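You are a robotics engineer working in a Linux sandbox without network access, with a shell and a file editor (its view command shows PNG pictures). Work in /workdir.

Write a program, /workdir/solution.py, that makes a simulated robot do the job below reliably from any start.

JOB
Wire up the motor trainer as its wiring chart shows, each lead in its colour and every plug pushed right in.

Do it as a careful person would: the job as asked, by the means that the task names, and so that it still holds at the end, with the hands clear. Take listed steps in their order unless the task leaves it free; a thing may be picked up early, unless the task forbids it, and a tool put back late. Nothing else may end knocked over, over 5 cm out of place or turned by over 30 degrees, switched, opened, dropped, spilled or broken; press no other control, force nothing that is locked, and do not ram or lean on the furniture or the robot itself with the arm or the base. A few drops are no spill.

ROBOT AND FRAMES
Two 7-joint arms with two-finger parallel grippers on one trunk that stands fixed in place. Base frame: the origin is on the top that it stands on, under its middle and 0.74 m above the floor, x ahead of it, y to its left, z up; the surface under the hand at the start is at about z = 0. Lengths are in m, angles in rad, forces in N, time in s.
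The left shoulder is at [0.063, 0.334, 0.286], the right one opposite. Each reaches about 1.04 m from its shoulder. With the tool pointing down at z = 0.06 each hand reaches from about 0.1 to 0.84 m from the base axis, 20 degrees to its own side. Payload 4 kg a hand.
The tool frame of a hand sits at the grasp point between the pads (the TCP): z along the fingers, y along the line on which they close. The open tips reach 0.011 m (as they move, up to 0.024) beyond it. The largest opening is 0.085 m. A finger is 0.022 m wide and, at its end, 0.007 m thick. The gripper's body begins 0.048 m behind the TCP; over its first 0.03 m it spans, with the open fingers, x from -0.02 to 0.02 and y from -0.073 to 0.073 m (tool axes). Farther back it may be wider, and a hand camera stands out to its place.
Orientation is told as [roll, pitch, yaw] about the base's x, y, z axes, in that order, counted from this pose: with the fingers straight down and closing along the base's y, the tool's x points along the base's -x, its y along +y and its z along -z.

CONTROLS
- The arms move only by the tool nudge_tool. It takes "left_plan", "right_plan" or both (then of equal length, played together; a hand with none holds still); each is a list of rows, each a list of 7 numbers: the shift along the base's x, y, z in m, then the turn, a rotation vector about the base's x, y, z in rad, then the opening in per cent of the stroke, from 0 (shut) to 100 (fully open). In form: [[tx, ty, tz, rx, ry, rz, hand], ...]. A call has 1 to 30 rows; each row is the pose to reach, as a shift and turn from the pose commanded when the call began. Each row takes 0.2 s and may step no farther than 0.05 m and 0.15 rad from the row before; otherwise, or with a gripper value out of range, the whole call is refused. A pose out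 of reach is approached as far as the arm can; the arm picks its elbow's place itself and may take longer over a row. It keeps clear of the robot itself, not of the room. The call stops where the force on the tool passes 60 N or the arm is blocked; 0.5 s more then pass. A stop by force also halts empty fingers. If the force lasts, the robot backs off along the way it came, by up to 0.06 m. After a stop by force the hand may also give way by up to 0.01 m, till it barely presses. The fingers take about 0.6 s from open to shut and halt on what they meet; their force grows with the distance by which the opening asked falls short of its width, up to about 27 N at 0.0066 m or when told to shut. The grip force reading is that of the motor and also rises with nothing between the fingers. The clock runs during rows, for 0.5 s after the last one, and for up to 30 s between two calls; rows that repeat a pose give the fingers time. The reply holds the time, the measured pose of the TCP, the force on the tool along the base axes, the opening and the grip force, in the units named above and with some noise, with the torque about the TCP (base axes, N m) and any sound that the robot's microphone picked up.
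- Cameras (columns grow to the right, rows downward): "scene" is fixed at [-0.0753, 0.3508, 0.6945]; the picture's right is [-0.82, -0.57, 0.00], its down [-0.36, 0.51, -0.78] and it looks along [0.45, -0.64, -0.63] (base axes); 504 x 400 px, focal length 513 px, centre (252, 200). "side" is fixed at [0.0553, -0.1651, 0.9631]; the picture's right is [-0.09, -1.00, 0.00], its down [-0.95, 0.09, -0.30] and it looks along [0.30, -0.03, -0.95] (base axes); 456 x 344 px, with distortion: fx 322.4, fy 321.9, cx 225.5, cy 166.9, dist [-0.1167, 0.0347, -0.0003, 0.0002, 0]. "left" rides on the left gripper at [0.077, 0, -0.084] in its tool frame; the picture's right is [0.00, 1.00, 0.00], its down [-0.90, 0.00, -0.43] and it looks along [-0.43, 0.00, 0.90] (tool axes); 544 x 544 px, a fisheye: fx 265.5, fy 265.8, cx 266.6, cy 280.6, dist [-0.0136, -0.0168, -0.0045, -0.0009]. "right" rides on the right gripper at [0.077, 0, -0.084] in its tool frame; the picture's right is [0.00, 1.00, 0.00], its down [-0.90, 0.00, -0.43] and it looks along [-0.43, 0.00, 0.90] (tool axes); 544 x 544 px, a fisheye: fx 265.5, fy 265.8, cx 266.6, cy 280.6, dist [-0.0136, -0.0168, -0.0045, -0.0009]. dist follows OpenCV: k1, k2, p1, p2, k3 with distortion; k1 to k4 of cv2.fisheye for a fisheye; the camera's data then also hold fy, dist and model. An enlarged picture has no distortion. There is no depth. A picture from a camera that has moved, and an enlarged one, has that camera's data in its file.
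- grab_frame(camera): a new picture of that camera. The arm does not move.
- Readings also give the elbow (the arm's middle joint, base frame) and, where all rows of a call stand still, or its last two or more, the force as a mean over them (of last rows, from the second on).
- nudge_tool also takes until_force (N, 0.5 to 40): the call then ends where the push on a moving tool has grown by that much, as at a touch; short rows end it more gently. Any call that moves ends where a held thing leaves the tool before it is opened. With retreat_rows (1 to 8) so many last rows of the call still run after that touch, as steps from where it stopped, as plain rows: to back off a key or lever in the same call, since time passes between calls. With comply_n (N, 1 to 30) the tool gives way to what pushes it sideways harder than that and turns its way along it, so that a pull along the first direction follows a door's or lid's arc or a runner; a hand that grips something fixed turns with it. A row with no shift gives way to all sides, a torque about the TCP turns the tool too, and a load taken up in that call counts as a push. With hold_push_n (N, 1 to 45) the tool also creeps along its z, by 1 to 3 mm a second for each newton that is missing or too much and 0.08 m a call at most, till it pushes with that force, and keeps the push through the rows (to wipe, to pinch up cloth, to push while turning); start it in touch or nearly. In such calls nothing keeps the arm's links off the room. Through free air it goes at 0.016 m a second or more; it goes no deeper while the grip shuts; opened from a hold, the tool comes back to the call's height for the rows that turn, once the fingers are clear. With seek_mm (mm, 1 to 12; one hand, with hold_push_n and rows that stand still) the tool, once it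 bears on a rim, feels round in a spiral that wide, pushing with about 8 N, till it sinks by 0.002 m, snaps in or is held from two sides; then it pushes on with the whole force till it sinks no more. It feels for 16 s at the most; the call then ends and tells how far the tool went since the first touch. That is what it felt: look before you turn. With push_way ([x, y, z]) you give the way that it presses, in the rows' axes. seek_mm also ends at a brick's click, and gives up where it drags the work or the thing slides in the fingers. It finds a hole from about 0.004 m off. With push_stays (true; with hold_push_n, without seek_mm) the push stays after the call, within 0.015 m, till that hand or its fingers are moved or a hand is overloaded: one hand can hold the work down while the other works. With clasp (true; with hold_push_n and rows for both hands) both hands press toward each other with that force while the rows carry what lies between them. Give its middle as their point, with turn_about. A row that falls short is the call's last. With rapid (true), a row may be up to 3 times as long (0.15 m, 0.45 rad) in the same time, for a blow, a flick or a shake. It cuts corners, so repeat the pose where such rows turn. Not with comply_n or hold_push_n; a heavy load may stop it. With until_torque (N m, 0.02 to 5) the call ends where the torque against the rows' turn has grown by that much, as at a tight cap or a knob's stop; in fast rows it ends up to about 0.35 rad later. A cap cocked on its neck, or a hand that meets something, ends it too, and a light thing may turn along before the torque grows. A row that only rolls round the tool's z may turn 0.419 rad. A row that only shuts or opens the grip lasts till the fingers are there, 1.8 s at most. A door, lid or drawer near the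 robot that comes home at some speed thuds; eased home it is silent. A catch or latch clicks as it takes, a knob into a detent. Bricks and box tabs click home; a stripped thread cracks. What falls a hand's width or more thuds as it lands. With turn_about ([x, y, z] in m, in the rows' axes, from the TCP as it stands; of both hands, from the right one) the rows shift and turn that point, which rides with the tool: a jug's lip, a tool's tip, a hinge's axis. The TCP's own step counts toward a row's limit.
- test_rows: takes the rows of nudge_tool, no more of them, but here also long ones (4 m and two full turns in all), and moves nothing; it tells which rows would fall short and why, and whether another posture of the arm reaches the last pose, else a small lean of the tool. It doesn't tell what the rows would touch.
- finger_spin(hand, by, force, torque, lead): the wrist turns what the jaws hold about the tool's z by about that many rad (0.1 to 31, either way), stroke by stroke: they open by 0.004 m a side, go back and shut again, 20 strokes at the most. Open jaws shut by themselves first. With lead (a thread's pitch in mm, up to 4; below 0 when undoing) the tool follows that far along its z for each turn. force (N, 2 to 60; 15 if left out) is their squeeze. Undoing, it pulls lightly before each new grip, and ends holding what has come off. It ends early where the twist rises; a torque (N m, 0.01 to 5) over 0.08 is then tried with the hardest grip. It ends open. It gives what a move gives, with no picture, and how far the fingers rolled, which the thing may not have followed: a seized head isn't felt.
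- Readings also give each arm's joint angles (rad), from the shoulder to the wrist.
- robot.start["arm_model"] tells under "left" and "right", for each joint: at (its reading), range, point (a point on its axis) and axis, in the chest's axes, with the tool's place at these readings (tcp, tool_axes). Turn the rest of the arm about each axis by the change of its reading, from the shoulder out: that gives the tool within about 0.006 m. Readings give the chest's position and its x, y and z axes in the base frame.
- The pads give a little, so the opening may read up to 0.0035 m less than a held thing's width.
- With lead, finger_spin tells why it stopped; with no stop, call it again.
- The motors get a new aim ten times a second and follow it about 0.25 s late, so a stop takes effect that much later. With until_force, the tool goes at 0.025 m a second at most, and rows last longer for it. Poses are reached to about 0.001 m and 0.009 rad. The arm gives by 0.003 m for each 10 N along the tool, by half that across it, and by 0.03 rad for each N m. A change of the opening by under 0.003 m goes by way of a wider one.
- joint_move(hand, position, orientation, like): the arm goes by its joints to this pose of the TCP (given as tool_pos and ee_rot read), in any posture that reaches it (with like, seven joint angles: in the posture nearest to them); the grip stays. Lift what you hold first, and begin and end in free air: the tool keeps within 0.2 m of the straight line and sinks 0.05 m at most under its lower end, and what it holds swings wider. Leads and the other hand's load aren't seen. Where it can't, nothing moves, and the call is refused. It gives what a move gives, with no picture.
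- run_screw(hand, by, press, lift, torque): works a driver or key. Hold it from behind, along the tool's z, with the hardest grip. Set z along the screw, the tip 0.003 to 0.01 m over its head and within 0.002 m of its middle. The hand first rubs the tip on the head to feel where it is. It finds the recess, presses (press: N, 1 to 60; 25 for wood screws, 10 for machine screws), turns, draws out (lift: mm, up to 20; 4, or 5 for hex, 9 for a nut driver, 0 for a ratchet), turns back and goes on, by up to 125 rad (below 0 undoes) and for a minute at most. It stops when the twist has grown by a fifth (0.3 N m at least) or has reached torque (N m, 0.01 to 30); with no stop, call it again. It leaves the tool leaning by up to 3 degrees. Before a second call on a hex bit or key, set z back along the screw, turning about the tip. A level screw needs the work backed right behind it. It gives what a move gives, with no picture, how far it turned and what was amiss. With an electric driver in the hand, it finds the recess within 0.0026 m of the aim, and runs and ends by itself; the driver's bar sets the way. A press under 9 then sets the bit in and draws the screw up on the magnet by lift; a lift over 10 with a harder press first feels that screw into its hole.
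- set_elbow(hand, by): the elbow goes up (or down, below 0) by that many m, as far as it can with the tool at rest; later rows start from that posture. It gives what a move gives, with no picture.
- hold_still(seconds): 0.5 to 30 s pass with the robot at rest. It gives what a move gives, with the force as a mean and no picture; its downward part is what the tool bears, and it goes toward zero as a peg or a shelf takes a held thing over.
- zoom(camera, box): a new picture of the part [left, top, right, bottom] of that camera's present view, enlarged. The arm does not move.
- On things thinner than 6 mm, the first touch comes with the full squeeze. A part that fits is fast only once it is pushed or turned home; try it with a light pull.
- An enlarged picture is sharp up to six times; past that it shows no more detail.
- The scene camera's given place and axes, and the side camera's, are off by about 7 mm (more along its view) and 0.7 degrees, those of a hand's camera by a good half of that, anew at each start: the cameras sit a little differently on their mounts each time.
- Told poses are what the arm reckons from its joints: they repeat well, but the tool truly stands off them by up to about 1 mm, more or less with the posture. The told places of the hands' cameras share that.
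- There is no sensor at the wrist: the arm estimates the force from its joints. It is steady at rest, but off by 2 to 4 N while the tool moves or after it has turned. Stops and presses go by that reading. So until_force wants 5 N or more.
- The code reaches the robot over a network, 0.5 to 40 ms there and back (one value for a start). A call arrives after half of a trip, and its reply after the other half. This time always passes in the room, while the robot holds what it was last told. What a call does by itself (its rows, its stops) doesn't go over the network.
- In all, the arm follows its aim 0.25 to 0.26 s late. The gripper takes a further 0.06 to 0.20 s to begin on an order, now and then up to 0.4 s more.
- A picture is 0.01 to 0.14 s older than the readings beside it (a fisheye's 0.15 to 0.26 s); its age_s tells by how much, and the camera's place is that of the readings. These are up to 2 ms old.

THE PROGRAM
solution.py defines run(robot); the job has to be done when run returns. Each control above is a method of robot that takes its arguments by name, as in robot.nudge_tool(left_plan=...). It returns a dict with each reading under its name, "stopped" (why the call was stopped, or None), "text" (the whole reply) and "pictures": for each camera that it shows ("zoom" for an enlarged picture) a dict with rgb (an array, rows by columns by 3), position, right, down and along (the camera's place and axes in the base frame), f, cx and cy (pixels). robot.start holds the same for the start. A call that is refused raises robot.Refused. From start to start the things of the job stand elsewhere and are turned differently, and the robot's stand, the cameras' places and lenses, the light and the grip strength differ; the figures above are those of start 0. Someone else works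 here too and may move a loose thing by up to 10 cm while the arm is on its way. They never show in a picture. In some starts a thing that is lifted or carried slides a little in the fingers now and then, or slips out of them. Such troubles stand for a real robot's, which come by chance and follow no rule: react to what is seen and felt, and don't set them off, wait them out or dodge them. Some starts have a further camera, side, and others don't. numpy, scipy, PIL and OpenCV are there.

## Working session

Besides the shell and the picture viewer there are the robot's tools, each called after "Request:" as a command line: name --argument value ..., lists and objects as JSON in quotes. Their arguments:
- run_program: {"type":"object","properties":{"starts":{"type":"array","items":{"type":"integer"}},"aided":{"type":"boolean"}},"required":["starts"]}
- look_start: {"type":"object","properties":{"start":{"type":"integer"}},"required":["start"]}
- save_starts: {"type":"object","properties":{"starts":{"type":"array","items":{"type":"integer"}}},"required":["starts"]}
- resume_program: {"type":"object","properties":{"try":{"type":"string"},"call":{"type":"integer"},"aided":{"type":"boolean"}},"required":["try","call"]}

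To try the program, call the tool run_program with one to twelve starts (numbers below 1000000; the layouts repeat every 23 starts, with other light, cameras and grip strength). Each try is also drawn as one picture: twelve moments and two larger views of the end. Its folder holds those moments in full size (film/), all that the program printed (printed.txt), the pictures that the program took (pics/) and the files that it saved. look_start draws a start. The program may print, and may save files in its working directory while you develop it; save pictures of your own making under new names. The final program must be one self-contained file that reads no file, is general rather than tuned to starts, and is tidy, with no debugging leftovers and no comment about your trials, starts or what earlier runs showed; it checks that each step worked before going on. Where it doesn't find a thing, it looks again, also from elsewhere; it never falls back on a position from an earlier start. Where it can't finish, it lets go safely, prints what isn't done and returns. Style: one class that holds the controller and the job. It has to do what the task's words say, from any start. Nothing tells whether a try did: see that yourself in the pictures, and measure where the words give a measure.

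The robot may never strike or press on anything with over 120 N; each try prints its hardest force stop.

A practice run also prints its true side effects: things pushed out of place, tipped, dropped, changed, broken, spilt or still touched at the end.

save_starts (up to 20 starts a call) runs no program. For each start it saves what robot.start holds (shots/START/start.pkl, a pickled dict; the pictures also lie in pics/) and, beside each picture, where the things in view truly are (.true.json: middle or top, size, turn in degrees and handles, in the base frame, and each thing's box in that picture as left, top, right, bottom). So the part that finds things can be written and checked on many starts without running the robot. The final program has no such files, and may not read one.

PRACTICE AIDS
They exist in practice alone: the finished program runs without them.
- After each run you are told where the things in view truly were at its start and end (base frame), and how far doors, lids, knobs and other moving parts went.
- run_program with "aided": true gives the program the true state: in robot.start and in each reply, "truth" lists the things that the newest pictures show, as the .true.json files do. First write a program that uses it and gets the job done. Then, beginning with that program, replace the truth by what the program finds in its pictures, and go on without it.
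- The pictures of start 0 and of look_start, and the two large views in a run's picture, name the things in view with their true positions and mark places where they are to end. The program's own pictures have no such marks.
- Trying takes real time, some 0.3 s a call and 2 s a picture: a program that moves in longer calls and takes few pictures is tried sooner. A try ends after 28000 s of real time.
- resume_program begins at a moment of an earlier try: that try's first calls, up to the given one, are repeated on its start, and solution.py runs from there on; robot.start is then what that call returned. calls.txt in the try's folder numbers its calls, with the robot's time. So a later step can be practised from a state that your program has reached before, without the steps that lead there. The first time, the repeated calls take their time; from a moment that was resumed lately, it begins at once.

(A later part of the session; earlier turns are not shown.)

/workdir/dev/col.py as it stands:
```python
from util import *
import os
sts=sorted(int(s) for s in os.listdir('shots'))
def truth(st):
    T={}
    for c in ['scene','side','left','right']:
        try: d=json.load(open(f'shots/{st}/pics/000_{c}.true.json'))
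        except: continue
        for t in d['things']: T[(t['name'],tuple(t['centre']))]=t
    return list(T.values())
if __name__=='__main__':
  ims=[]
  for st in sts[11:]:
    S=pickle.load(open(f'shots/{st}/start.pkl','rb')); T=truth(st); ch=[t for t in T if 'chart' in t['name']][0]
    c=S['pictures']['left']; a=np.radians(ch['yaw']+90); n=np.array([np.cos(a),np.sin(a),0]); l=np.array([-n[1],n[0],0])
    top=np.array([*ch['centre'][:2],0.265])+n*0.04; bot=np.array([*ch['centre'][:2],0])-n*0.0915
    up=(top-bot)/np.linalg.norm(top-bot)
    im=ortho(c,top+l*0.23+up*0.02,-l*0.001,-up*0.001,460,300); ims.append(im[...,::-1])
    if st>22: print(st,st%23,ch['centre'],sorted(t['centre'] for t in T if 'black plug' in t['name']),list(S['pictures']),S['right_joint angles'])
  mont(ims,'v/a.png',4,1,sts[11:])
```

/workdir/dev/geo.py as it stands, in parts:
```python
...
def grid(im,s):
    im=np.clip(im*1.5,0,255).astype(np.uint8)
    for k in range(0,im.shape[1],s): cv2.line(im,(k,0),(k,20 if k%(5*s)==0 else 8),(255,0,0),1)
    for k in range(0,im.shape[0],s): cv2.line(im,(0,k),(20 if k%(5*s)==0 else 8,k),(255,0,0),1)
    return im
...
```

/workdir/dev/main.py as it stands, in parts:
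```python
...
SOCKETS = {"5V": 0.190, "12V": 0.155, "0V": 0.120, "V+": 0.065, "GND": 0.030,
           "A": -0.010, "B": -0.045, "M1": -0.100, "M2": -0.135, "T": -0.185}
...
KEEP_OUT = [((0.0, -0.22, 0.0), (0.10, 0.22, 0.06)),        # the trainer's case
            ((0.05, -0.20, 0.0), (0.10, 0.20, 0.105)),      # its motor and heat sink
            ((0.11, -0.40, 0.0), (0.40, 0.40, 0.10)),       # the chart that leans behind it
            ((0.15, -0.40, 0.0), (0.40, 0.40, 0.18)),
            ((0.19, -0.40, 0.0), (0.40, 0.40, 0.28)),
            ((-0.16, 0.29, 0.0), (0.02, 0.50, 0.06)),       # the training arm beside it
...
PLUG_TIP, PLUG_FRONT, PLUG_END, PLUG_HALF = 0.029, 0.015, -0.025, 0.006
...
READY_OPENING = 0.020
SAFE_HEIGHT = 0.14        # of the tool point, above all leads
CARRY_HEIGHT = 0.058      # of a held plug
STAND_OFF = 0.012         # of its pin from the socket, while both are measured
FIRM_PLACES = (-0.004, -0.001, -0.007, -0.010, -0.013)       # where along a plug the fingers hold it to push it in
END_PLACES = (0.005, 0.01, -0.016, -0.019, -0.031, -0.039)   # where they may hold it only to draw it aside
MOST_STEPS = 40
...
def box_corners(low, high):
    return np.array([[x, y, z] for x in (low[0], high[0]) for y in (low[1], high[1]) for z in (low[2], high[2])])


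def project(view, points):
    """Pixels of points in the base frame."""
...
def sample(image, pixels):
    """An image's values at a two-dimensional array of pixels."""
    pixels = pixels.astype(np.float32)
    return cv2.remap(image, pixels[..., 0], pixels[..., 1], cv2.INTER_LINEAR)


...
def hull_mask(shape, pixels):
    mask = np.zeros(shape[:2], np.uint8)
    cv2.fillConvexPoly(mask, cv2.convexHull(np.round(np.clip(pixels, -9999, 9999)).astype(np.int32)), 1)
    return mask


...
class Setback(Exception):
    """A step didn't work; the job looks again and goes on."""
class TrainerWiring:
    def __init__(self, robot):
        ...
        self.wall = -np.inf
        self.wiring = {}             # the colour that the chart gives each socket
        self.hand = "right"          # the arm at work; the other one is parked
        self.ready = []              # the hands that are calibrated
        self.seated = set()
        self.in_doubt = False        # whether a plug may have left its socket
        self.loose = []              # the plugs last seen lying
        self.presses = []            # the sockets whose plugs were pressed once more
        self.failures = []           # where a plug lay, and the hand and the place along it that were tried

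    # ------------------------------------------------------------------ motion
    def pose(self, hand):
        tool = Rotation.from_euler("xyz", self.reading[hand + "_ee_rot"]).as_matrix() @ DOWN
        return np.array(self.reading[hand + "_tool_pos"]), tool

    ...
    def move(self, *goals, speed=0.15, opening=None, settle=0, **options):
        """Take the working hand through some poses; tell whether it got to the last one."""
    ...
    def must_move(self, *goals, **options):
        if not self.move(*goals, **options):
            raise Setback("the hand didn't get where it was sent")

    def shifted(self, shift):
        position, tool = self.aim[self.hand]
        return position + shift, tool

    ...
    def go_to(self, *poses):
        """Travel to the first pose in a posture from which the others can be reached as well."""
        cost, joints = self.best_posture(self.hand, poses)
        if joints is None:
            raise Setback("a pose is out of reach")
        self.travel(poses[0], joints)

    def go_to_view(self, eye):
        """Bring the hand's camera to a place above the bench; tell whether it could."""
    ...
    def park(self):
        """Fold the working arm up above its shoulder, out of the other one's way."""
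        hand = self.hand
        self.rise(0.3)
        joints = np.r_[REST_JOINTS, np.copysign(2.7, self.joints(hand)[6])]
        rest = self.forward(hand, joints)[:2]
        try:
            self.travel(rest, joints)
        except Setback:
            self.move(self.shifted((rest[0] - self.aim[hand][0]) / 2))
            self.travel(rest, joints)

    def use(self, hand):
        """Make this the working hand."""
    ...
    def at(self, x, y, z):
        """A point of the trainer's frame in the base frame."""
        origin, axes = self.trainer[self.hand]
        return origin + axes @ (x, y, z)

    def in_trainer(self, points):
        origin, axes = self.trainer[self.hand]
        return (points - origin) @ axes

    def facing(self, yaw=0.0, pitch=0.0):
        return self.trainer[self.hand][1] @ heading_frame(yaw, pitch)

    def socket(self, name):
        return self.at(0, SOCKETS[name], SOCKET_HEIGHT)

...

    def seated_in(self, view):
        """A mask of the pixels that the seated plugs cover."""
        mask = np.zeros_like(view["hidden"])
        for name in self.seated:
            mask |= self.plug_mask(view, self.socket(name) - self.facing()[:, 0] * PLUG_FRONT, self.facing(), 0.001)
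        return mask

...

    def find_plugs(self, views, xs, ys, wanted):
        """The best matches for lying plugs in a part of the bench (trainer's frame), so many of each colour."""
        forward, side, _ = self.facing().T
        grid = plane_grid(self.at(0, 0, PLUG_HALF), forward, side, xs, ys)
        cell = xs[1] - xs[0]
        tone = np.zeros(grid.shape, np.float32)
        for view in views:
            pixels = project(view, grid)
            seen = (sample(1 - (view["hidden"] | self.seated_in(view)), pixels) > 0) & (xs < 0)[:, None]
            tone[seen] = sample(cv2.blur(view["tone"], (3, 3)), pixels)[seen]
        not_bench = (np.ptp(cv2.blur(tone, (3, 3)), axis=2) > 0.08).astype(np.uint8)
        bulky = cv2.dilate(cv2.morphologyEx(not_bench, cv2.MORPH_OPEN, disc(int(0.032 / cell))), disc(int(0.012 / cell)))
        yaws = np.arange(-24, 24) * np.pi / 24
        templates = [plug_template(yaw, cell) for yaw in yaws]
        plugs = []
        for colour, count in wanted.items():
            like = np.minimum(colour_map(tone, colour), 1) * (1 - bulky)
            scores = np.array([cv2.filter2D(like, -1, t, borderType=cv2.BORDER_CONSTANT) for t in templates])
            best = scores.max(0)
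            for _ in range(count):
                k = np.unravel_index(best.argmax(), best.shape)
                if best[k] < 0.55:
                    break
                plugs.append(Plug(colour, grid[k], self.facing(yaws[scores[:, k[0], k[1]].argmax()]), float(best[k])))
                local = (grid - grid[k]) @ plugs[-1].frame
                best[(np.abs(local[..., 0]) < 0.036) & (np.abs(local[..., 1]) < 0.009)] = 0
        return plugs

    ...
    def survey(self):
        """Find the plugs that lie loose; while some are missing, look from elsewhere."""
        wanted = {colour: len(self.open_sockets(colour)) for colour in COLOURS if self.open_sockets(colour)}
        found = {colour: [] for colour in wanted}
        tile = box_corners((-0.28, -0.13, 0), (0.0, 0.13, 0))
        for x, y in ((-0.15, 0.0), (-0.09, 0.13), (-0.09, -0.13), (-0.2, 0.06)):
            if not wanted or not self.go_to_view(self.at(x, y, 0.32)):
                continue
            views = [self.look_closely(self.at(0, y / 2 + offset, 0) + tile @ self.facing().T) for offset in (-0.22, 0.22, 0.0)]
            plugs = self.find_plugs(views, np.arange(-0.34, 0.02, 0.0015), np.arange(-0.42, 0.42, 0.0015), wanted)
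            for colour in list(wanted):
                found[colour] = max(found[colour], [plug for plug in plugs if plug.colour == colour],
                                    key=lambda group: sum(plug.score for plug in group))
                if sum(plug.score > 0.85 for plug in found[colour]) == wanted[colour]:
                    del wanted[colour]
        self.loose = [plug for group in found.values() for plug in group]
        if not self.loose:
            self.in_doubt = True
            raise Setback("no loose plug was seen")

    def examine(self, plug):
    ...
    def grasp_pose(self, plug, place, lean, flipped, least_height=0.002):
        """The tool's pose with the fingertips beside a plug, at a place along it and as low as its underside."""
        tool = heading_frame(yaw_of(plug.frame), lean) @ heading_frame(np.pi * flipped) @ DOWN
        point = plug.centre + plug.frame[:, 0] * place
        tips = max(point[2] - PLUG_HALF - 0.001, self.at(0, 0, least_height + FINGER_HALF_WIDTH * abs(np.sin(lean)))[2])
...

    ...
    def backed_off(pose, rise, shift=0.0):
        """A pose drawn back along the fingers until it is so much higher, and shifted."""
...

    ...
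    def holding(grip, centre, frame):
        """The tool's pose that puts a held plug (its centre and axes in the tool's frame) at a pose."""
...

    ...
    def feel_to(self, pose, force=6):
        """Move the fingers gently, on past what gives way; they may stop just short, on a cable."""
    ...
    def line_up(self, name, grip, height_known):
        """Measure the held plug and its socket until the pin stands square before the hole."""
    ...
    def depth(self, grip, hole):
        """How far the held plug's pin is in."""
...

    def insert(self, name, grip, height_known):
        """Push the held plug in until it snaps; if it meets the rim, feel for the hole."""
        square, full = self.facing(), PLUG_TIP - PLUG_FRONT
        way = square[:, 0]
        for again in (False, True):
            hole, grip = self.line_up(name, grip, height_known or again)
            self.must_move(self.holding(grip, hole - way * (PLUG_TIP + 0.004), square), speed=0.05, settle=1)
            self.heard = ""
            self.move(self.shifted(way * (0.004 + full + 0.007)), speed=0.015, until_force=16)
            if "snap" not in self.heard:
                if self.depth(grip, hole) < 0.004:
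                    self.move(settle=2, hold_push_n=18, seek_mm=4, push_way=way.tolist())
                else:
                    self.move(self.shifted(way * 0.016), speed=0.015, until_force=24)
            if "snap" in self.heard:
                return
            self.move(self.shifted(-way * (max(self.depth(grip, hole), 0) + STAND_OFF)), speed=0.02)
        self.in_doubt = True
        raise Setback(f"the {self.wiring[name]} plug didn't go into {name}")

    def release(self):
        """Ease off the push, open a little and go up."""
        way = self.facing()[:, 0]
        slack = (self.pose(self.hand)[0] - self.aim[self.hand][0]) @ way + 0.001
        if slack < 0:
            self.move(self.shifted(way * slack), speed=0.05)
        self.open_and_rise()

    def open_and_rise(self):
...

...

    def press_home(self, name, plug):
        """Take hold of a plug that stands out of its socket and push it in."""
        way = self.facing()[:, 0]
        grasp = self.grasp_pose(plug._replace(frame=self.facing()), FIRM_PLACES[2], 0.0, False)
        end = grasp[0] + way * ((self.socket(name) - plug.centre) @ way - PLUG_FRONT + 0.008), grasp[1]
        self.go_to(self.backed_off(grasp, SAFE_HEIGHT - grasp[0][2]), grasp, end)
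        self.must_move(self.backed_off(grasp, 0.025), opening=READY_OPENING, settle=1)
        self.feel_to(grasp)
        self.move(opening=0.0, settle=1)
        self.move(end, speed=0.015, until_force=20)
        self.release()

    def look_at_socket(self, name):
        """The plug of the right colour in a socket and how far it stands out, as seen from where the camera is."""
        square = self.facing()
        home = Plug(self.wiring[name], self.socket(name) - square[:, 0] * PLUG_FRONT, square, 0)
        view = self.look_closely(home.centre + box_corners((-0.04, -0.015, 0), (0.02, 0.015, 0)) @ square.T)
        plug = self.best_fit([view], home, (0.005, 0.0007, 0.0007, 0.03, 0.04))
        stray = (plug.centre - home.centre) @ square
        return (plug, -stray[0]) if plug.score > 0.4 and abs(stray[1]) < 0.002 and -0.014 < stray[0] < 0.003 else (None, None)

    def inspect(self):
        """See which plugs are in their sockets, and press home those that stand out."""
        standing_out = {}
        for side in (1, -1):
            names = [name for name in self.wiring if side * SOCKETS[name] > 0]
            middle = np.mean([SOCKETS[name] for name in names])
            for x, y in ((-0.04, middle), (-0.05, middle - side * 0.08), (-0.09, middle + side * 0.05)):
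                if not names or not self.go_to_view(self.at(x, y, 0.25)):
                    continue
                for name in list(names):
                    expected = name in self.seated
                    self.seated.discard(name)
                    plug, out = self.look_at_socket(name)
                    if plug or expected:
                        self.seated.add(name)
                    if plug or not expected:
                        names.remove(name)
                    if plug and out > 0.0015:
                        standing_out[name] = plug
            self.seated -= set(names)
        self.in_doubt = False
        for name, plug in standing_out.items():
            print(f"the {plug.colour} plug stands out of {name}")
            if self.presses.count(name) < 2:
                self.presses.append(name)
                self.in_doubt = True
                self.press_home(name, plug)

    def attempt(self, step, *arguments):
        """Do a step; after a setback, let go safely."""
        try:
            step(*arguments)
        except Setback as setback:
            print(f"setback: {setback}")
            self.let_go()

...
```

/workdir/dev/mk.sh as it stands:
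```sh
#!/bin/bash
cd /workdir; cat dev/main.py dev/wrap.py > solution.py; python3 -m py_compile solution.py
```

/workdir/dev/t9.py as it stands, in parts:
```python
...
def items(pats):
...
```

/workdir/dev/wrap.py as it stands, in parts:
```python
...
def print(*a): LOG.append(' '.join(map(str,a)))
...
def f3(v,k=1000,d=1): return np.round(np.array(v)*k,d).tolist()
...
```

```bash
cd /workdir; python3 - <<'E'
import re
s=open('dev/main.py').read()
def rep(a,b,n=1):
    global s
    assert s.count(a)==n,(s.count(a),a)
    s=s.replace(a,b)
rep('''STAND_OFF = 0.012         # of its pin from the socket, while both are measured
''','''STAND_OFF = 0.012         # of its pin from the socket, while both are measured
HOME_PUSH = 0.012         # how far the arm aims beyond a plug's seat: it gives like a spring, here with about 19 N
''')
rep('''        self.failures = []           # where a plug lay, and the hand and the place along it that were tried
''','''        self.failures = []           # where a plug was sought, and the hand and the place along it that were tried
''')
# survey: keep-out mask and doubts
rep('''    def seated_in(self, view):
        """A mask of the pixels that the seated plugs cover."""
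''','''    def training_arm_in(self, view):
        """A mask of the pixels that the training arm may cover."""
        origin, axes = self.trainer[self.hand]
        return np.any([hull_mask(view["hidden"].shape, project(view, origin + box_corners(*box) @ axes.T))
                       for box in TRAINING_ARM], axis=0)

    def seated_in(self, view):
        """A mask of the pixels that the seated plugs cover."""
''') if False else None
rep('''    def find_plugs(self, views, xs, ys, wanted):
        """The best matches for lying plugs in a part of the bench (trainer's frame), so many of each colour."""
''','''    def find_plugs(self, views, xs, ys, wanted, doubts=()):
        """The best matches for lying plugs in a part of the bench (trainer's frame), so many of each colour.

        doubts: places where a match has come to nothing before, and so counts for less.
        """
''')
rep('''        yaws = np.arange(-24, 24) * np.pi / 24
''','''        doubt = sum(0.15 * (np.linalg.norm((grid - place)[..., :2], axis=2) < 0.02) for place in doubts)
        yaws = np.arange(-24, 24) * np.pi / 24
''')
rep('''            best = scores.max(0)
            for _ in range(count):
                k = np.unravel_index(best.argmax(), best.shape)
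                if best[k] < 0.55:
                    break
''','''            best = np.where(scores.max(0) > 0.55, scores.max(0) - doubt, -np.inf)
            for _ in range(count):
                k = np.unravel_index(best.argmax(), best.shape)
                if best[k] == -np.inf:
                    break
''')
rep('''(np.abs(local[..., 1]) < 0.009)] = 0
''','''(np.abs(local[..., 1]) < 0.009)] = -np.inf
''')
open('dev/main.py','w').write(s)
E
grep -n "KEEP_OUT" dev/main.py; cat dev/lay.py | head -40; cat dev/t10.py; cat dev/t14.py
```

```text
25:KEEP_OUT = [((0.0, -0.22, 0.0), (0.10, 0.22, 0.06)),        # the trainer's case
448:            boxes += [(local, box) for box in KEEP_OUT + [self.seated_box(name) for name in self.seated]]
from col import *
import main as M
S=pickle.load(open('shots/0/start.pkl','rb'))
print(S['arm_model']['left']['range'])
ims=[]
for st in sts[:23]:
    T=truth(st); tt=[t for t in T if 'turntable' in t['name']]; ch=[t for t in T if 'chart' in t['name']][0]
    o=np.array(tt[0]['centre'][:2])+[0.07,-0.379] if tt else np.round(np.array(ch['centre'][:2])-[0.202,0],3)
    cl=[t for t in T if 'claw' in t['name'] or 'forearm' in t['name']]
    s=f"{st:2d} o {np.round(o,3)}{'' if tt else '?'} chart {np.round(np.array(ch['centre'][:2])-o,3)} "
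    for c in ('black','red','blue','yellow'):
        P={tuple(np.round(t['centre'],2)):t for t in T if t['name']==c+' plug'}
        P=sorted(P.values(),key=lambda t:-t['centre'][1])
        s+=f"| {c[:3]} "+' '.join(f"({(t['centre'][0]-o[0])*1000:.0f},{(t['centre'][1]-o[1])*1000:.0f})" for t in P)+f" {P[0]['yaw']+90:.0f} "
    print(s, [np.round(np.array(t['centre'])-[*o,0],2).tolist() for t in cl[:1]])
from show import *
for k in sys.argv[1:]:
  for run in sorted(glob.glob('runs/'+k)):
    _,rec,log=getrun(run[5:]); print(run)
    for i,(n,name,kw,r) in enumerate(log):
        if kw.get('until_force')==16:
            h='left' if 'left_plan' in kw else 'right'
            p0=np.array(log[i-1][3][h+'_tool_pos']); F0=np.array(log[i-1][3][h+'_wrist_force'])
            j=i
            while 'snap' not in log[j][3]['text'] and j<i+3: j+=1
            p=np.array(log[j][3][h+'_tool_pos']); F=np.array(log[j][3][h+'_wrist_force'])
            col=[q for q in rec if q.get('held') and q['n']<=n][-1]['out'][0]
            print('  ',n,col,j-i,'moved',np.round((p-p0)*1000,1),'dF',np.round(F-F0,1),'first',np.round((np.array(r[h+'_tool_pos'])-p0)*1000,1),np.round(np.array(r[h+'_wrist_force'])-F0,1), 'rot',np.round(np.array(log[j][3][h+'_ee_rot'])-log[i-1][3][h+'_ee_rot'],3))
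from t9 import *
out=evaluate(sys.argv[1].split(','),sys.argv[2].split(','))
for k in sorted(out): print(k,' '.join(f'{r[4]:.2f}'+(f'({r[3]:.0f})' if abs(r[3])>2.5 else '') for r in sorted(out[k],key=lambda r:r[4])))
```

```bash
cd /workdir; python3 dev/lay.py | cut -c1-230
```

```text
[[-3.05433, 3.05433], [-2.19911, 2.19911], [-3.05433, 3.05433], [0.03491, 2.53073], [-3.05433, 3.05433], [-2.04204, 2.04204], [-3.05433, 3.05433]]
 0 o [ 0.445 -0.145] chart [0.202 0.   ] | bla (-88,195) (-79,141) 10 | red (-118,82) (-95,32) 26 | blu (-59,-30) (-67,-84) -7 | yel (-78,-196) (-54,-244) 27  [[-0.13, 0.45, 0.16]]
 1 o [ 0.395 -0.095] chart [0.202 0.   ] | bla (-121,191) (-105,139) 17 | red (-47,58) (-52,4) -5 | blu (-80,-39) (-94,-91) -15 | yel (-96,-177) (-114,-228) -20  [[-0.13, 0.45, 0.16]]
 2 o [ 0.345 -0.145] chart [0.195 0.125] | bla (-114,225) (-108,171) 7 | red (-123,78) (-113,45) 16 | blu (-96,-22) (-100,-72) -4 | yel (-50,-170) (-65,-222) -17  []
 3 o [ 0.395 -0.145] chart [0.202 0.   ] | bla (-123,203) (-114,150) 9 | red (-46,101) (-57,49) -12 | blu (-67,-26) (-76,-79) -10 | yel (-105,-158) (-129,-206) -27  []
 4 o [ 0.395 -0.095] chart [0.199 0.002] | bla (-112,178) (-97,127) 16 | red (-49,63) (-55,9) -6 | blu (-95,-40) (-92,-94) 3 | yel (-51,-175) (-60,-228) -9  []
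 5 o [ 0.395 -0.095] chart [0.203 0.039] | bla (-52,171) (-46,117) 7 | red (-130,75) (-125,21) 5 | blu (-68,-53) (-67,-107) 2 | yel (-127,-144) (-142,-196) -16  [[-0.13, 0.45, 0.16]]
 6 o [ 0.445 -0.095] chart [0.202 0.   ] | bla (-61,169) (-79,118) -19 | red (-76,75) (-73,21) 4 | blu (-104,-28) (-122,-79) -19 | yel (-55,-145) (-63,-199) -8  [[-0.13, 0.45, 0.16]]
 7 o [ 0.445 -0.145] chart [0.202 0.   ] | bla (-75,176) (-75,122) 0 | red (-104,87) (-101,33) 3 | blu (-104,-29) (-75,-75) 33 | yel (-124,-137) (-151,-181) -30  [[-0.13, 0.45, 0.16]]
 8 o [ 0.338 -0.096]? chart [0.202 0.   ] | bla (-45,248) (-73,201) -31 | red (-69,78) (-85,26) -17 | blu (-73,-26) (-92,-77) -20 | yel (-64,-181) (-40,-230) 26  []
 9 o [ 0.395 -0.095] chart [0.202 0.   ] | bla (-146,157) (-145,103) 1 | red (-71,124) (-78,70) -8 | blu (-66,34) (-75,-19) -10 | yel (-66,-126) (-93,-173) -30  []
10 o [ 0.395 -0.195] chart [ 0.199 -0.004] | bla (-61,190) (-80,139) -20 | red (-128,80) (-107,31) 24 | blu (-51,-47) (-45,-101) 7 | yel (-91,-152) (-73,-203) 19  [[-0.13, 0.45, 0.16]]
11 o [ 0.345 -0.095] chart [0.202 0.   ] | bla (-55,239) (-55,185) 0 | red (-63,59) (-93,14) -34 | blu (-91,-44) (-95,-98) -4 | yel (-97,-183) (-70,-230) 30  []
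12 o [ 0.395 -0.095] chart [ 0.204 -0.004] | bla (-77,210) (-48,164) 33 | red (-97,113) (-94,59) 4 | blu (-72,1) (-92,-50) -21 | yel (-115,-149) (-105,-202) 11  [[-0.13, 0.45, 0.16]]
13 o [ 0.395 -0.095] chart [0.204 0.009] | bla (-107,224) (-116,171) -10 | red (-46,160) (-51,107) -5 | blu (-91,-3) (-101,-56) -11 | yel (-87,-115) (-93,-169) -6  []
14 o [ 0.395 -0.095] chart [ 0.194 -0.004] | bla (-135,171) (-132,117) 3 | red (-103,57) (-96,4) 7 | blu (-65,-35) (-60,-89) 5 | yel (-97,-175) (-76,-225) 23  [[-0.13, 0.45, 0.16]]
15 o [ 0.395 -0.095] chart [ 0.209 -0.012] | bla (-92,206) (-105,153) -14 | red (-107,110) (-104,56) 3 | blu (-101,-13) (-117,-64) -18 | yel (-128,-128) (-109,-179) 21  []
16 o [ 0.395 -0.095] chart [0.202 0.   ] | bla (-83,233) (-103,183) -22 | red (-111,111) (-112,57) -1 | blu (-40,-38) (-70,-83) -33 | yel (-160,-62) (-175,-114) -16  [[-0.13, 0.45, 0.16]]
17 o [ 0.445 -0.095] chart [0.202 0.   ] | bla (-104,179) (-110,125) -6 | red (-101,74) (-94,21) 14 | blu (-100,-26) (-111,-79) -11 | yel (-57,-198) (-85,-244) -32  [[-0.13, 0.45, 0.16]]
18 o [ 0.395 -0.095] chart [0.202 0.   ] | bla (-65,204) (-53,152) 14 | red (-87,70) (-75,20) 21 | blu (-89,-29) (-79,-76) 7 | yel (-101,-140) (-85,-192) 16  [[-0.13, 0.45, 0.16]]
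19 o [ 0.445 -0.145] chart [0.202 0.003] | bla (-111,193) (-123,140) -13 | red (-108,87) (-131,38) -25 | blu (-100,-24) (-114,-76) -15 | yel (-113,-123) (-140,-170) -30  [[-0.13, 0.45, 0.16]]
20 o [ 0.395 -0.145] chart [0.202 0.   ] | bla (-155,178) (-147,124) 9 | red (-73,163) (-65,110) 9 | blu (-55,46) (-61,-8) -6 | yel (-57,-128) (-53,-182) 5  [[-0.13, 0.45, 0.16]]
21 o [ 0.395 -0.145] chart [0.203 0.024] | bla (-55,246) (-49,193) 7 | red (-114,72) (-117,18) -3 | blu (-94,-24) (-98,-77) -4 | yel (-91,-155) (-81,-208) 11  [[-0.13, 0.45, 0.16]]
22 o [ 0.348 -0.076]? chart [0.202 0.   ] | bla (-87,148) (-92,94) -6 | red (-59,59) (-64,6) -6 | blu (-134,-12) (-133,-66) 2 | yel (-66,-113) (-98,-157) -36  []
```

```bash
cd /workdir; rm -f v/a.png; grep -n "found" runs/016_start602214/log.txt | head -60; grep -n -A1 "zoom" runs/016_start602214/log.txt | grep -B1 found | head -30
```

```text
55:  found red 1.29 [-130.0, 77.0] err [3.1, 1.6, 0.0] yaw 7.4/5.0 pitch -0.0/0 z [0.0, 0.012]
56:  found red 1.29 [-125.0, 23.0] err [2.5, 1.7, 0.0] yaw 7.4/5.0 pitch -0.0/0 z [0.0, 0.012]
57:  found black 1.25 [-50.0, 173.0] err [4.7, 1.3, 0.0] yaw 7.4/7.0 pitch -0.0/0 z [0.0, 0.012]
58:  found black 1.22 [-44.0, 119.0] err [4.6, 1.3, 0.0] yaw 7.4/7.0 pitch -0.0/0 z [0.0, 0.012]
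59:  found blue 1.29 [-67.0, -106.0] err [2.7, 0.7, 0.0] yaw -0.1/2.0 pitch -0.0/0 z [0.0, 0.012]
60:  found blue 1.29 [-68.0, -52.0] err [2.3, 0.7, 0.0] yaw -0.1/2.0 pitch -0.0/0 z [0.0, 0.012]
61:  found yellow 1.3 [-128.0, -142.0] err [0.8, 1.5, 0.0] yaw -15.1/-16.0 pitch -0.0/0 z [0.0, 0.012]
62:  found yellow 1.28 [-143.0, -195.0] err [0.8, 1.0, 0.0] yaw -15.1/-16.0 pitch -0.0/0 z [0.0, 0.012]
95:  found red 1.29 [-130.0, 77.0] err [3.1, 1.6, 0.0] yaw 7.4/5.0 pitch -0.0/0 z [0.0, 0.012]
96:  found red 1.29 [-125.0, 23.0] err [2.5, 1.7, 0.0] yaw 7.4/5.0 pitch -0.0/0 z [0.0, 0.012]
97:  found black 1.24 [-50.0, 173.0] err [4.7, 1.3, 0.0] yaw 7.4/7.0 pitch -0.0/0 z [0.0, 0.012]
98:  found black 1.23 [-44.0, 119.0] err [4.6, 1.3, 0.0] yaw 7.4/7.0 pitch -0.0/0 z [0.0, 0.012]
99:  found blue 1.29 [-58.0, -112.0] err [3.5, 1.1, -1.0] yaw -15.1/-17.0 pitch -0.0/0 z [0.0, 0.015]
100:  found yellow 1.3 [-128.0, -142.0] err [0.8, 1.5, 0.0] yaw -15.1/-16.0 pitch -0.0/0 z [0.0, 0.012]
101:  found yellow 1.28 [-142.0, -195.0] err [2.3, 1.4, 0.0] yaw -15.1/-16.0 pitch -0.0/0 z [0.0, 0.012]
134:  found red 1.29 [-130.0, 77.0] err [3.1, 1.6, 0.0] yaw 7.4/5.0 pitch -0.0/0 z [0.0, 0.012]
135:  found red 1.29 [-125.0, 23.0] err [2.5, 1.7, 0.0] yaw 7.4/5.0 pitch -0.0/0 z [0.0, 0.012]
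136:  found black 1.24 [-50.0, 173.0] err [4.7, 1.3, 0.0] yaw 7.4/7.0 pitch -0.0/0 z [0.0, 0.012]
137:  found black 1.22 [-44.0, 117.0] err [4.4, -0.1, 0.0] yaw 7.4/7.0 pitch -0.0/0 z [0.0, 0.012]
138:  found yellow 1.3 [-128.0, -142.0] err [0.8, 1.5, 0.0] yaw -15.1/-16.0 pitch -0.0/0 z [0.0, 0.012]
139:  found yellow 1.28 [-143.0, -195.0] err [0.8, 1.0, 0.0] yaw -15.1/-16.0 pitch -0.0/0 z [0.0, 0.012]
172:  found red 1.29 [-130.0, 77.0] err [3.1, 1.6, 0.0] yaw 7.4/5.0 pitch -0.0/0 z [0.0, 0.012]
173:  found red 1.29 [-125.0, 23.0] err [2.5, 1.7, 0.0] yaw 7.4/5.0 pitch -0.0/0 z [0.0, 0.012]
174:  found black 1.22 [-44.0, 119.0] err [4.6, 1.3, 0.0] yaw 7.4/7.0 pitch -0.0/0 z [0.0, 0.012]
175:  found black 1.21 [-50.0, 173.0] err [4.7, 1.3, 0.0] yaw 7.4/7.0 pitch -0.0/0 z [0.0, 0.012]
176:  found yellow 1.29 [-133.0, -193.0] err [4.6, 1.0, -1.0] yaw -75.1/-75.0 pitch -0.0/0 z [0.0, 0.014]
209:  found red 1.29 [-130.0, 75.0] err [2.9, 0.1, 0.0] yaw 7.4/5.0 pitch -0.0/0 z [0.0, 0.012]
210:  found red 1.29 [-125.0, 23.0] err [2.5, 1.7, 0.0] yaw 7.4/5.0 pitch -0.0/0 z [0.0, 0.012]
211:  found black 1.18 [-50.0, 171.0] err [4.5, -0.1, 0.0] yaw 7.4/7.0 pitch -0.0/0 z [0.0, 0.012]
212:  found black 1.17 [-44.0, 117.0] err [4.4, -0.1, 0.0] yaw 7.4/7.0 pitch -0.0/0 z [0.0, 0.012]
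245:  found red 1.29 [-85.0, 105.0] err [1.9, 0.2, 0.0] yaw 7.4/7.0 pitch -0.0/0 z [0.0, 0.012]
246:  found black 1.19 [-50.0, 173.0] err [4.7, 1.3, 0.0] yaw 7.4/7.0 pitch -0.0/0 z [0.0, 0.012]
247:  found black 1.11 [-43.0, 119.0] err [6.1, 1.1, 0.0] yaw 7.4/7.0 pitch -0.0/0 z [0.0, 0.012]
281:  found red 1.3 [-71.0, 126.0] err [4.3, 1.2, -1.0] yaw 29.9/29.0 pitch -0.0/0 z [0.0, 0.014]
282:  found black 1.18 [-49.0, 170.0] err [5.2, 0.9, -1.0] yaw 37.4/34.0 pitch -0.0/0 z [0.0, 0.014]
315:  found black 1.05 [-68.0, 312.0] err [3.5, 146.2, -1.0] yaw 7.4/35.0 pitch -0.0/0 z [0.0, 0.014]
322:  found black 0.95 [-68.0, 155.0] err [22.9, 4.7, -1.0] yaw -157.6/35.0 pitch -0.0/0 z [0.0, 0.014]
54:   #46 zoom
55-  found red 1.29 [-130.0, 77.0] err [3.1, 1.6, 0.0] yaw 7.4/5.0 pitch -0.0/0 z [0.0, 0.012]
--
94:   #69 zoom
95-  found red 1.29 [-130.0, 77.0] err [3.1, 1.6, 0.0] yaw 7.4/5.0 pitch -0.0/0 z [0.0, 0.012]
--
133:   #92 zoom
134-  found red 1.29 [-130.0, 77.0] err [3.1, 1.6, 0.0] yaw 7.4/5.0 pitch -0.0/0 z [0.0, 0.012]
--
171:   #115 zoom
172-  found red 1.29 [-130.0, 77.0] err [3.1, 1.6, 0.0] yaw 7.4/5.0 pitch -0.0/0 z [0.0, 0.012]
--
208:   #138 zoom
209-  found red 1.29 [-130.0, 75.0] err [2.9, 0.1, 0.0] yaw 7.4/5.0 pitch -0.0/0 z [0.0, 0.012]
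--
244:   #161 zoom
245-  found red 1.29 [-85.0, 105.0] err [1.9, 0.2, 0.0] yaw 7.4/7.0 pitch -0.0/0 z [0.0, 0.012]
--
280:   #185 zoom
281-  found red 1.3 [-71.0, 126.0] err [4.3, 1.2, -1.0] yaw 29.9/29.0 pitch -0.0/0 z [0.0, 0.014]
--
314:   #208 zoom
315-  found black 1.05 [-68.0, 312.0] err [3.5, 146.2, -1.0] yaw 7.4/35.0 pitch -0.0/0 z [0.0, 0.014]
--
321:   #213 zoom
322-  found black 0.95 [-68.0, 155.0] err [22.9, 4.7, -1.0] yaw -157.6/35.0 pitch -0.0/0 z [0.0, 0.014]
```

```bash
cd /workdir; python3 - <<'E'
s=open('dev/main.py').read()
def rep(a,b,n=1):
    global s
    assert s.count(a)==n,(s.count(a),a)
    s=s.replace(a,b)
rep('''        cell = xs[1] - xs[0]
        tone = np.zeros(grid.shape, np.float32)
        for view in views:
            pixels = project(view, grid)
            seen = (sample(1 - (view["hidden"] | self.seated_in(view)), pixels) > 0) & (xs < 0)[:, None]
''','''        cell, spots = xs[1] - xs[0], self.in_trainer(grid)
        free = (spots[..., 0] < 0) & np.all([((spots < low) | (spots > high)).any(2) for low, high in KEEP_OUT], axis=0)
        tone = np.zeros(grid.shape, np.float32)
        for view in views:
            pixels = project(view, grid)
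            seen = free & (sample(1 - (view["hidden"] | self.seated_in(view)), pixels) > 0)
''')
rep('''            plugs = self.find_plugs(views, np.arange(-0.34, 0.02, 0.0015), np.arange(-0.42, 0.42, 0.0015), wanted)
            for colour in list(wanted):
                found[colour] = max(found[colour], [plug for plug in plugs if plug.colour == colour],
                                    key=lambda group: sum(plug.score for plug in group))
''','''            plugs = self.find_plugs(views, np.arange(-0.34, 0.02, 0.0015), np.arange(-0.42, 0.42, 0.0015), wanted,
                                    [centre for centre, _, _ in self.failures])
            for colour in list(wanted):
                found[colour] = max(found[colour], [plug for plug in plugs if plug.colour == colour],
                                    key=lambda group: (len(group), sum(plug.score for plug in group)))
''')
rep('''            if "snap" in self.heard:
                return
''','''            if "snap" in self.heard:
                return self.bear(HOME_PUSH)
''')
rep('''    def release(self):
        """Ease off the push, open a little and go up."""
        way = self.facing()[:, 0]
        slack = (self.pose(self.hand)[0] - self.aim[self.hand][0]) @ way + 0.001
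        if slack < 0:
            self.move(self.shifted(way * slack), speed=0.05)
        self.open_and_rise()
''','''    def bear(self, lead):
        """Aim so far beyond where the tool stands, toward the trainer."""
        way = self.facing()[:, 0]
        ahead = (self.aim[self.hand][0] - self.pose(self.hand)[0]) @ way
        self.move(self.shifted(way * (lead - ahead)), speed=0.025, settle=1)

    def release(self):
        """Ease off the push, open a little and go up."""
        self.bear(0.001)
        self.open_and_rise()
''')
rep('''        except Setback:
            self.failures.append((plug.centre, way.hand, way.place))
            raise
''','''        except Setback:
            self.failures.append((plug.centre, way.hand, way.place))
            self.in_doubt |= self.aim[self.hand][0][2] < SAFE_HEIGHT / 2
            raise
''')
rep('''        self.in_doubt = True
        raise Setback(f"the {self.wiring[name]} plug didn't go into {name}")
''','''        raise Setback(f"the {self.wiring[name]} plug didn't go into {name}")
''')
old=s[s.index("    def press_home(self"):s.index("    def look_at_socket")]
rep(old,'''    def press_home(self, name, plug):
        """Take hold of a plug that stands out of its socket and push it in."""
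        way = self.facing()[:, 0]
        grasp = self.grasp_pose(plug._replace(frame=self.facing()), FIRM_PLACES[2], 0.0, False)
        end = grasp[0] + way * ((self.socket(name) - plug.centre) @ way - PLUG_FRONT + HOME_PUSH), grasp[1]
        self.go_to(self.backed_off(grasp, SAFE_HEIGHT - grasp[0][2]), grasp, end)
        self.must_move(self.backed_off(grasp, 0.025), opening=READY_OPENING, settle=1)
        self.feel_to(grasp)
        self.move(opening=0.0, settle=1)
        self.move(end, speed=0.015, settle=1, until_force=24)
        self.release()

''')
old=s[s.index("    def inspect(self"):s.index("    def attempt(self")]
rep(old,'''    def inspect(self):
        """See which plugs are in their sockets, and press home those that stand out.

        A sight that contradicts what was believed is checked from the next place.
        """
        standing_out = {}
        for side in (1, -1):
            names = [name for name in self.wiring if side * SOCKETS[name] > 0]
            middle = np.mean([SOCKETS[name] for name in names])
            for x, y in ((-0.04, middle), (-0.05, middle - side * 0.08), (-0.09, middle + side * 0.05)):
                if not names or not self.go_to_view(self.at(x, y, 0.25)):
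                    continue
                sights = {}
                for name in list(names):
                    believed = name in self.seated
                    self.seated.discard(name)
                    plug, out = self.look_at_socket(name)
                    if plug:
                        self.seated.add(name)
                        sights[name] = plug, out
                    if believed == (name in self.seated):
                        names.remove(name)
                outs = [out for _, out in sights.values()]
                standing_out.update({name: plug for name, (plug, out) in sights.items()
                                     if out > min(np.median(outs) + 0.0007, 0.0012)})
        self.in_doubt = False
        for name, plug in standing_out.items():
            if name in self.seated and self.presses.count(name) < 2:
                print(f"the {plug.colour} plug stands out of {name}")
                self.presses.append(name)
                self.in_doubt = True
                self.press_home(name, plug)

''')
rep('''        except Setback as setback:
            print(f"setback: {setback}")
''','''        except (Setback, self.robot.Refused) as setback:
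            print(f"setback: {setback}")
''')
open('dev/main.py','w').write(s)
E
grep -n "def insert" -A22 dev/main.py
```

```text
1111:    def insert(self, name, grip, height_known):
1112-        """Push the held plug in until it snaps; if it meets the rim, feel for the hole."""
1113-        square, full = self.facing(), PLUG_TIP - PLUG_FRONT
1114-        way = square[:, 0]
1115-        for again in (False, True):
1116-            hole, grip = self.line_up(name, grip, height_known or again)
1117-            self.must_move(self.holding(grip, hole - way * (PLUG_TIP + 0.004), square), speed=0.05, settle=1)
1118-            self.heard = ""
1119-            self.move(self.shifted(way * (0.004 + full + 0.007)), speed=0.015, until_force=16)
1120-            if "snap" not in self.heard:
1121-                if self.depth(grip, hole) < 0.004:
1122-                    self.move(settle=2, hold_push_n=18, seek_mm=4, push_way=way.tolist())
1123-                else:
1124-                    self.move(self.shifted(way * 0.016), speed=0.015, until_force=24)
1125-            if "snap" in self.heard:
1126-                return self.bear(HOME_PUSH)
1127-            self.move(self.shifted(-way * (max(self.depth(grip, hole), 0) + STAND_OFF)), speed=0.02)
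1128-        raise Setback(f"the {self.wiring[name]} plug didn't go into {name}")
1129-
1130-    def bear(self, lead):
1131-        """Aim so far beyond where the tool stands, toward the trainer."""
1132-        way = self.facing()[:, 0]
1133-        ahead = (self.aim[self.hand][0] - self.pose(self.hand)[0]) @ way
```

```bash
cd /workdir; python3 - <<'E'
s=open('dev/main.py').read()
def rep(a,b,n=1):
    global s
    assert s.count(a)==n,(s.count(a),a)
    s=s.replace(a,b)
rep('''            self.in_doubt |= self.aim[self.hand][0][2] < SAFE_HEIGHT / 2
''','''            self.in_doubt |= self.aim[self.hand][0][2] < SAFE_HEIGHT / 2      # down among the leads, it may have moved others
''')
rep('''            if "snap" in self.heard:
                return self.bear(HOME_PUSH)
''','''            if "snap" in self.heard:
                self.bear(HOME_PUSH)
                return
''')
open('dev/main.py','w').write(s)
E
cat > dev/fault.py <<'E'

# ======================= fault injection (development only)
class Faulty(Dbg):
    count=0; carried=0
    def insert(s,name,grip,known):
        s.count+=1
        if s.count in (2,5):      # leave it partly in, and believe it seated
            hole,grip=s.line_up(name,grip,known); sq=s.facing()
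            s.move(s.holding(grip,hole-sq[:,0]*(PLUG_TIP+0.004),sq),speed=0.05,settle=1)
            s.move(s.shifted(sq[:,0]*(0.013 if s.count==2 else 0.017)),speed=0.015,until_force=16); print('  FAULT partly in',name,f3(s.depth(grip,hole))); return
        if s.count==4:            # lose it before the socket
            print('  FAULT lost before',name); s.move(opening=0.02,settle=2); s.move(opening=0.0,settle=2)
        super().insert(name,grip,known)
    def must_move(s,*goals,**kw):
        if kw.get('speed')==0.07:
            s.carried+=1
            if s.carried==8:
                print('  FAULT lost on the way'); super().must_move(*goals[:4],**kw); s.move(opening=0.02,settle=2); s.move(opening=0.0,settle=2); goals=goals[4:]
        super().must_move(*goals,**kw)
Dbg=Faulty
E
cat dev/main.py dev/wrap.py dev/fault.py > solution.py; python3 -m py_compile solution.py
```

```text
(no output)
```

Request:
run_program --starts '[0,2,7,12]' --aided true

```text
start 0: the program ran to its end; ended at 490 s after 357 calls; force stops 0; side effects: none; picture: runs/017_start0/film.png
truly, at the start (base frame, m): black lead middle [0.266, 0.006, 0.003]; black plug middle [0.357, 0.05, 0.006], turned -80.0 degrees; black plug middle [0.366, -0.004, 0.006], turned -80.0 degrees; red lead middle [0.251, -0.13, 0.004]; red plug middle [0.327, -0.063, 0.006], turned -64.0 degrees; red plug middle [0.35, -0.113, 0.006], turned -65.0 degrees; blue lead middle [0.286, -0.188, 0.004]; blue plug middle [0.386, -0.175, 0.006], turned -97.0 degrees; blue plug middle [0.378, -0.229, 0.006], turned -100.0 degrees; yellow lead middle [0.292, -0.409, 0.003]; yellow plug middle [0.367, -0.341, 0.006], turned -63.0 degrees; yellow plug middle [0.391, -0.389, 0.006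], turned -63.0 degrees; blue upper arm middle [0.348, 0.267, 0.131], turned to 43.0 degrees (shut 30.0, open 120.0); training arm turntable middle [0.375, 0.234, 0.079], turned to 40.0 degrees (shut -60.0, open 60.0); green forearm middle [0.317, 0.304, 0.163], turned to -96.0 degrees (shut -105.0, open 20.0); wiring chart middle [0.647, -0.145, 0.133], turned -90.0 degrees
truly, at the end (base frame, m): black lead middle [0.338, -0.071, 0.022]; black plug middle [0.432, -0.025, 0.036], turned -90.0 degrees; black plug middle [0.432, -0.115, 0.036], turned -90.0 degrees; red lead middle [0.355, -0.072, 0.022]; red plug middle [0.432, 0.01, 0.036], turned -90.0 degrees; red plug middle [0.432, -0.08, 0.036], turned -90.0 degrees; blue lead middle [0.351, -0.183, 0.02]; blue plug middle [0.432, -0.19, 0.036], turned -90.0 degrees; blue plug middle [0.432, -0.245, 0.036], turned -90.0 degrees; yellow lead middle [0.34, -0.217, 0.022]; yellow plug middle [0.432, -0.155, 0.036], turned -90.0 degrees; yellow plug middle [0.432, -0.28, 0.036], turned -90.0 degrees
truly, parts that move: blue upper arm turns from 30 (shut) to 120 (open) degrees: 43 at the start, 43 to 43 on the way, 43 at the end; training arm turntable turns from -60 (shut) to 60 (open) degrees: 40 at the start, 40 to 40 on the way, 40 at the end; green forearm turns from -105 (shut) to 20 (open) degrees: -96 at the start, -96 to -96 on the way, -96 at the end; orange claw turns from -80 (shut) to 80 (open) degrees: 45 at the start, 45 to 45 on the way, 45 at the end
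setback: the black plug isn't seen as it should lie between the fingers
the blue plug stands out of M1
setback: the yellow plug isn't seen as it should lie between the fingers
the red plug stands out of 12V
all eight plugs are in | seeks 0 pops 0 refused 0

start 2: the program ran to its end; ended at 507 s after 356 calls; force stops 0; side effects: none; picture: runs/017_start2/film.png
truly, at the start (base frame, m): black lead middle [0.138, 0.041, 0.003]; black plug middle [0.231, 0.08, 0.006], turned -83.0 degrees; black plug middle [0.237, 0.026, 0.006], turned -83.0 degrees; red lead middle [0.134, -0.112, 0.003]; red plug middle [0.222, -0.067, 0.006], turned -74.0 degrees; red plug middle [0.232, -0.1, 0.006], turned -71.0 degrees; blue lead middle [0.151, -0.182, 0.003]; blue plug middle [0.249, -0.167, 0.006], turned -94.0 degrees; blue plug middle [0.245, -0.217, 0.006], turned -98.0 degrees; yellow lead middle [0.195, -0.313, 0.003]; yellow plug middle [0.295, -0.315, 0.006], turned -107.0 degrees; yellow plug middle [0.28, -0.367, 0.006], turned -107.0 degrees; wiring chart middle [0.54, -0.02, 0.133], turned -89.0 degrees; training arm turntable middle [0.275, 0.234, 0.079], turned to 40.0 degrees (shut -60.0, open 60.0)
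truly, at the end (base frame, m): black lead middle [0.238, -0.07, 0.021]; black plug middle [0.332, -0.025, 0.036], turned -90.0 degrees; black plug middle [0.332, -0.115, 0.036], turned -90.0 degrees; red lead middle [0.238, -0.035, 0.019]; red plug middle [0.332, 0.01, 0.036], turned -90.0 degrees; red plug middle [0.332, -0.08, 0.036], turned -90.0 degrees; blue lead middle [0.242, -0.219, 0.015]; blue plug middle [0.332, -0.19, 0.036], turned -90.0 degrees; blue plug middle [0.332, -0.245, 0.036], turned -90.0 degrees; yellow lead middle [0.241, -0.218, 0.021]; yellow plug middle [0.332, -0.155, 0.036], turned -90.0 degrees; yellow plug middle [0.332, -0.28, 0.036], turned -89.0 degrees
truly, parts that move: training arm turntable turns from -60 (shut) to 60 (open) degrees: 40 at the start, 40 to 40 on the way, 40 at the end; blue upper arm turns from 30 (shut) to 120 (open) degrees: 43 at the start, 43 to 43 on the way, 43 at the end; green forearm turns from -105 (shut) to 20 (open) degrees: -96 at the start, -96 to -96 on the way, -96 at the end; orange claw turns from -80 (shut) to 80 (open) degrees: 45 at the start, 45 to 45 on the way, 45 at the end
setback: the red plug isn't seen as it should lie between the fingers
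the blue plug stands out of B
setback: the yellow plug isn't seen as it should lie between the fingers
the red plug stands out of 12V
all eight plugs are in | seeks 0 pops 0 refused 0

start 7: the program ran to its end; ended at 494 s after 377 calls; force stops 0; side effects: none; picture: runs/017_start7/film.png
truly, at the start (base frame, m): black lead middle [0.273, 0.004, 0.003]; black plug middle [0.37, 0.031, 0.006], turned -90.0 degrees; black plug middle [0.37, -0.023, 0.006], turned -90.0 degrees; red lead middle [0.245, -0.09, 0.003]; red plug middle [0.341, -0.058, 0.006], turned -87.0 degrees; red plug middle [0.344, -0.112, 0.006], turned -87.0 degrees; blue lead middle [0.275, -0.251, 0.003]; blue plug middle [0.341, -0.174, 0.006], turned -57.0 degrees; blue plug middle [0.37, -0.22, 0.006], turned -56.0 degrees; yellow lead middle [0.224, -0.256, 0.005]; yellow plug middle [0.321, -0.282, 0.006], turned -120.0 degrees; yellow plug middle [0.294, -0.326, 0.006], turned -119.0 degrees; wiring chart middle [0.647, -0.145, 0.133], turned -90.0 degrees; blue upper arm middle [0.348, 0.268, 0.131], turned to 43.0 degrees (shut 30.0, open 120.0); training arm turntable middle [0.375, 0.234, 0.079], turned to 40.0 degrees (shut -60.0, open 60.0); green forearm middle [0.317, 0.304, 0.163], turned to -96.0 degrees (shut -105.0, open 20.0)
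truly, at the end (base frame, m): black lead middle [0.338, -0.07, 0.021]; black plug middle [0.432, -0.025, 0.036], turned -90.0 degrees; black plug middle [0.432, -0.115, 0.036], turned -90.0 degrees; red lead middle [0.338, -0.036, 0.019]; red plug middle [0.432, 0.01, 0.036], turned -90.0 degrees; red plug middle [0.432, -0.08, 0.036], turned -90.0 degrees; blue lead middle [0.337, -0.217, 0.019]; blue plug middle [0.432, -0.19, 0.036], turned -90.0 degrees; blue plug middle [0.432, -0.245, 0.036], turned -90.0 degrees; yellow lead middle [0.34, -0.217, 0.022]; yellow plug middle [0.432, -0.155, 0.036], turned -90.0 degrees; yellow plug middle [0.432, -0.28, 0.036], turned -90.0 degrees
truly, parts that move: blue upper arm turns from 30 (shut) to 120 (open) degrees: 43 at the start, 43 to 43 on the way, 43 at the end; training arm turntable turns from -60 (shut) to 60 (open) degrees: 40 at the start, 40 to 40 on the way, 40 at the end; green forearm turns from -105 (shut) to 20 (open) degrees: -96 at the start, -96 to -96 on the way, -96 at the end; orange claw turns from -80 (shut) to 80 (open) degrees: 45 at the start, 45 to 45 on the way, 45 at the end
setback: the black plug isn't seen as it should lie between the fingers
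the blue plug stands out of M1
the blue plug stands out of M1
setback: the yellow plug isn't seen as it should lie between the fingers
the black plug stands out of GND
all eight plugs are in | seeks 0 pops 0 refused 0

start 12: the program ran to its end; ended at 510 s after 374 calls; force stops 0; side effects: none; picture: runs/017_start12/film.png
truly, at the start (base frame, m): black lead middle [0.251, 0.04, 0.003]; black plug middle [0.318, 0.115, 0.006], turned -57.0 degrees; black plug middle [0.347, 0.069, 0.006], turned -57.0 degrees; red lead middle [0.203, -0.014, 0.004]; red plug middle [0.298, 0.018, 0.006], turned -86.0 degrees; red plug middle [0.301, -0.036, 0.006], turned -87.0 degrees; blue lead middle [0.223, -0.085, 0.003]; blue plug middle [0.323, -0.094, 0.006], turned -111.0 degrees; blue plug middle [0.303, -0.145, 0.006], turned -111.0 degrees; yellow lead middle [0.19, -0.288, 0.003]; yellow plug middle [0.28, -0.244, 0.006], turned -79.0 degrees; yellow plug middle [0.29, -0.297, 0.006], turned -79.0 degrees; wiring chart middle [0.599, -0.099, 0.133], turned -90.0 degrees; blue upper arm middle [0.298, 0.317, 0.131], turned to 43.0 degrees (shut 30.0, open 120.0); training arm turntable middle [0.325, 0.284, 0.079], turned to 40.0 degrees (shut -60.0, open 60.0); green forearm middle [0.267, 0.354, 0.163], turned to -96.0 degrees (shut -105.0, open 20.0)
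truly, at the end (base frame, m): black lead middle [0.288, -0.02, 0.021]; black plug middle [0.382, 0.025, 0.036], turned -90.0 degrees; black plug middle [0.382, -0.065, 0.036], turned -90.0 degrees; red lead middle [0.288, 0.015, 0.02]; red plug middle [0.382, 0.06, 0.036], turned -90.0 degrees; red plug middle [0.382, -0.03, 0.036], turned -90.0 degrees; blue lead middle [0.287, -0.167, 0.02]; blue plug middle [0.382, -0.14, 0.036], turned -90.0 degrees; blue plug middle [0.382, -0.195, 0.036], turned -90.0 degrees; yellow lead middle [0.291, -0.168, 0.019]; yellow plug middle [0.382, -0.105, 0.036], turned -90.0 degrees; yellow plug middle [0.382, -0.23, 0.036], turned -90.0 degrees
truly, parts that move: blue upper arm turns from 30 (shut) to 120 (open) degrees: 43 at the start, 43 to 43 on the way, 43 at the end; training arm turntable turns from -60 (shut) to 60 (open) degrees: 40 at the start, 40 to 40 on the way, 40 at the end; green forearm turns from -105 (shut) to 20 (open) degrees: -96 at the start, -96 to -96 on the way, -96 at the end; orange claw turns from -80 (shut) to 80 (open) degrees: 45 at the start, 45 to 45 on the way, 45 at the end
setback: the yellow plug isn't seen as it should lie between the fingers
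the blue plug stands out of M1
setback: the yellow plug isn't seen as it should lie between the fingers
the black plug stands out of GND
setback: the yellow plug had to be set aside first
all eight plugs are in | seeks 0 pops 0 refused 0
```

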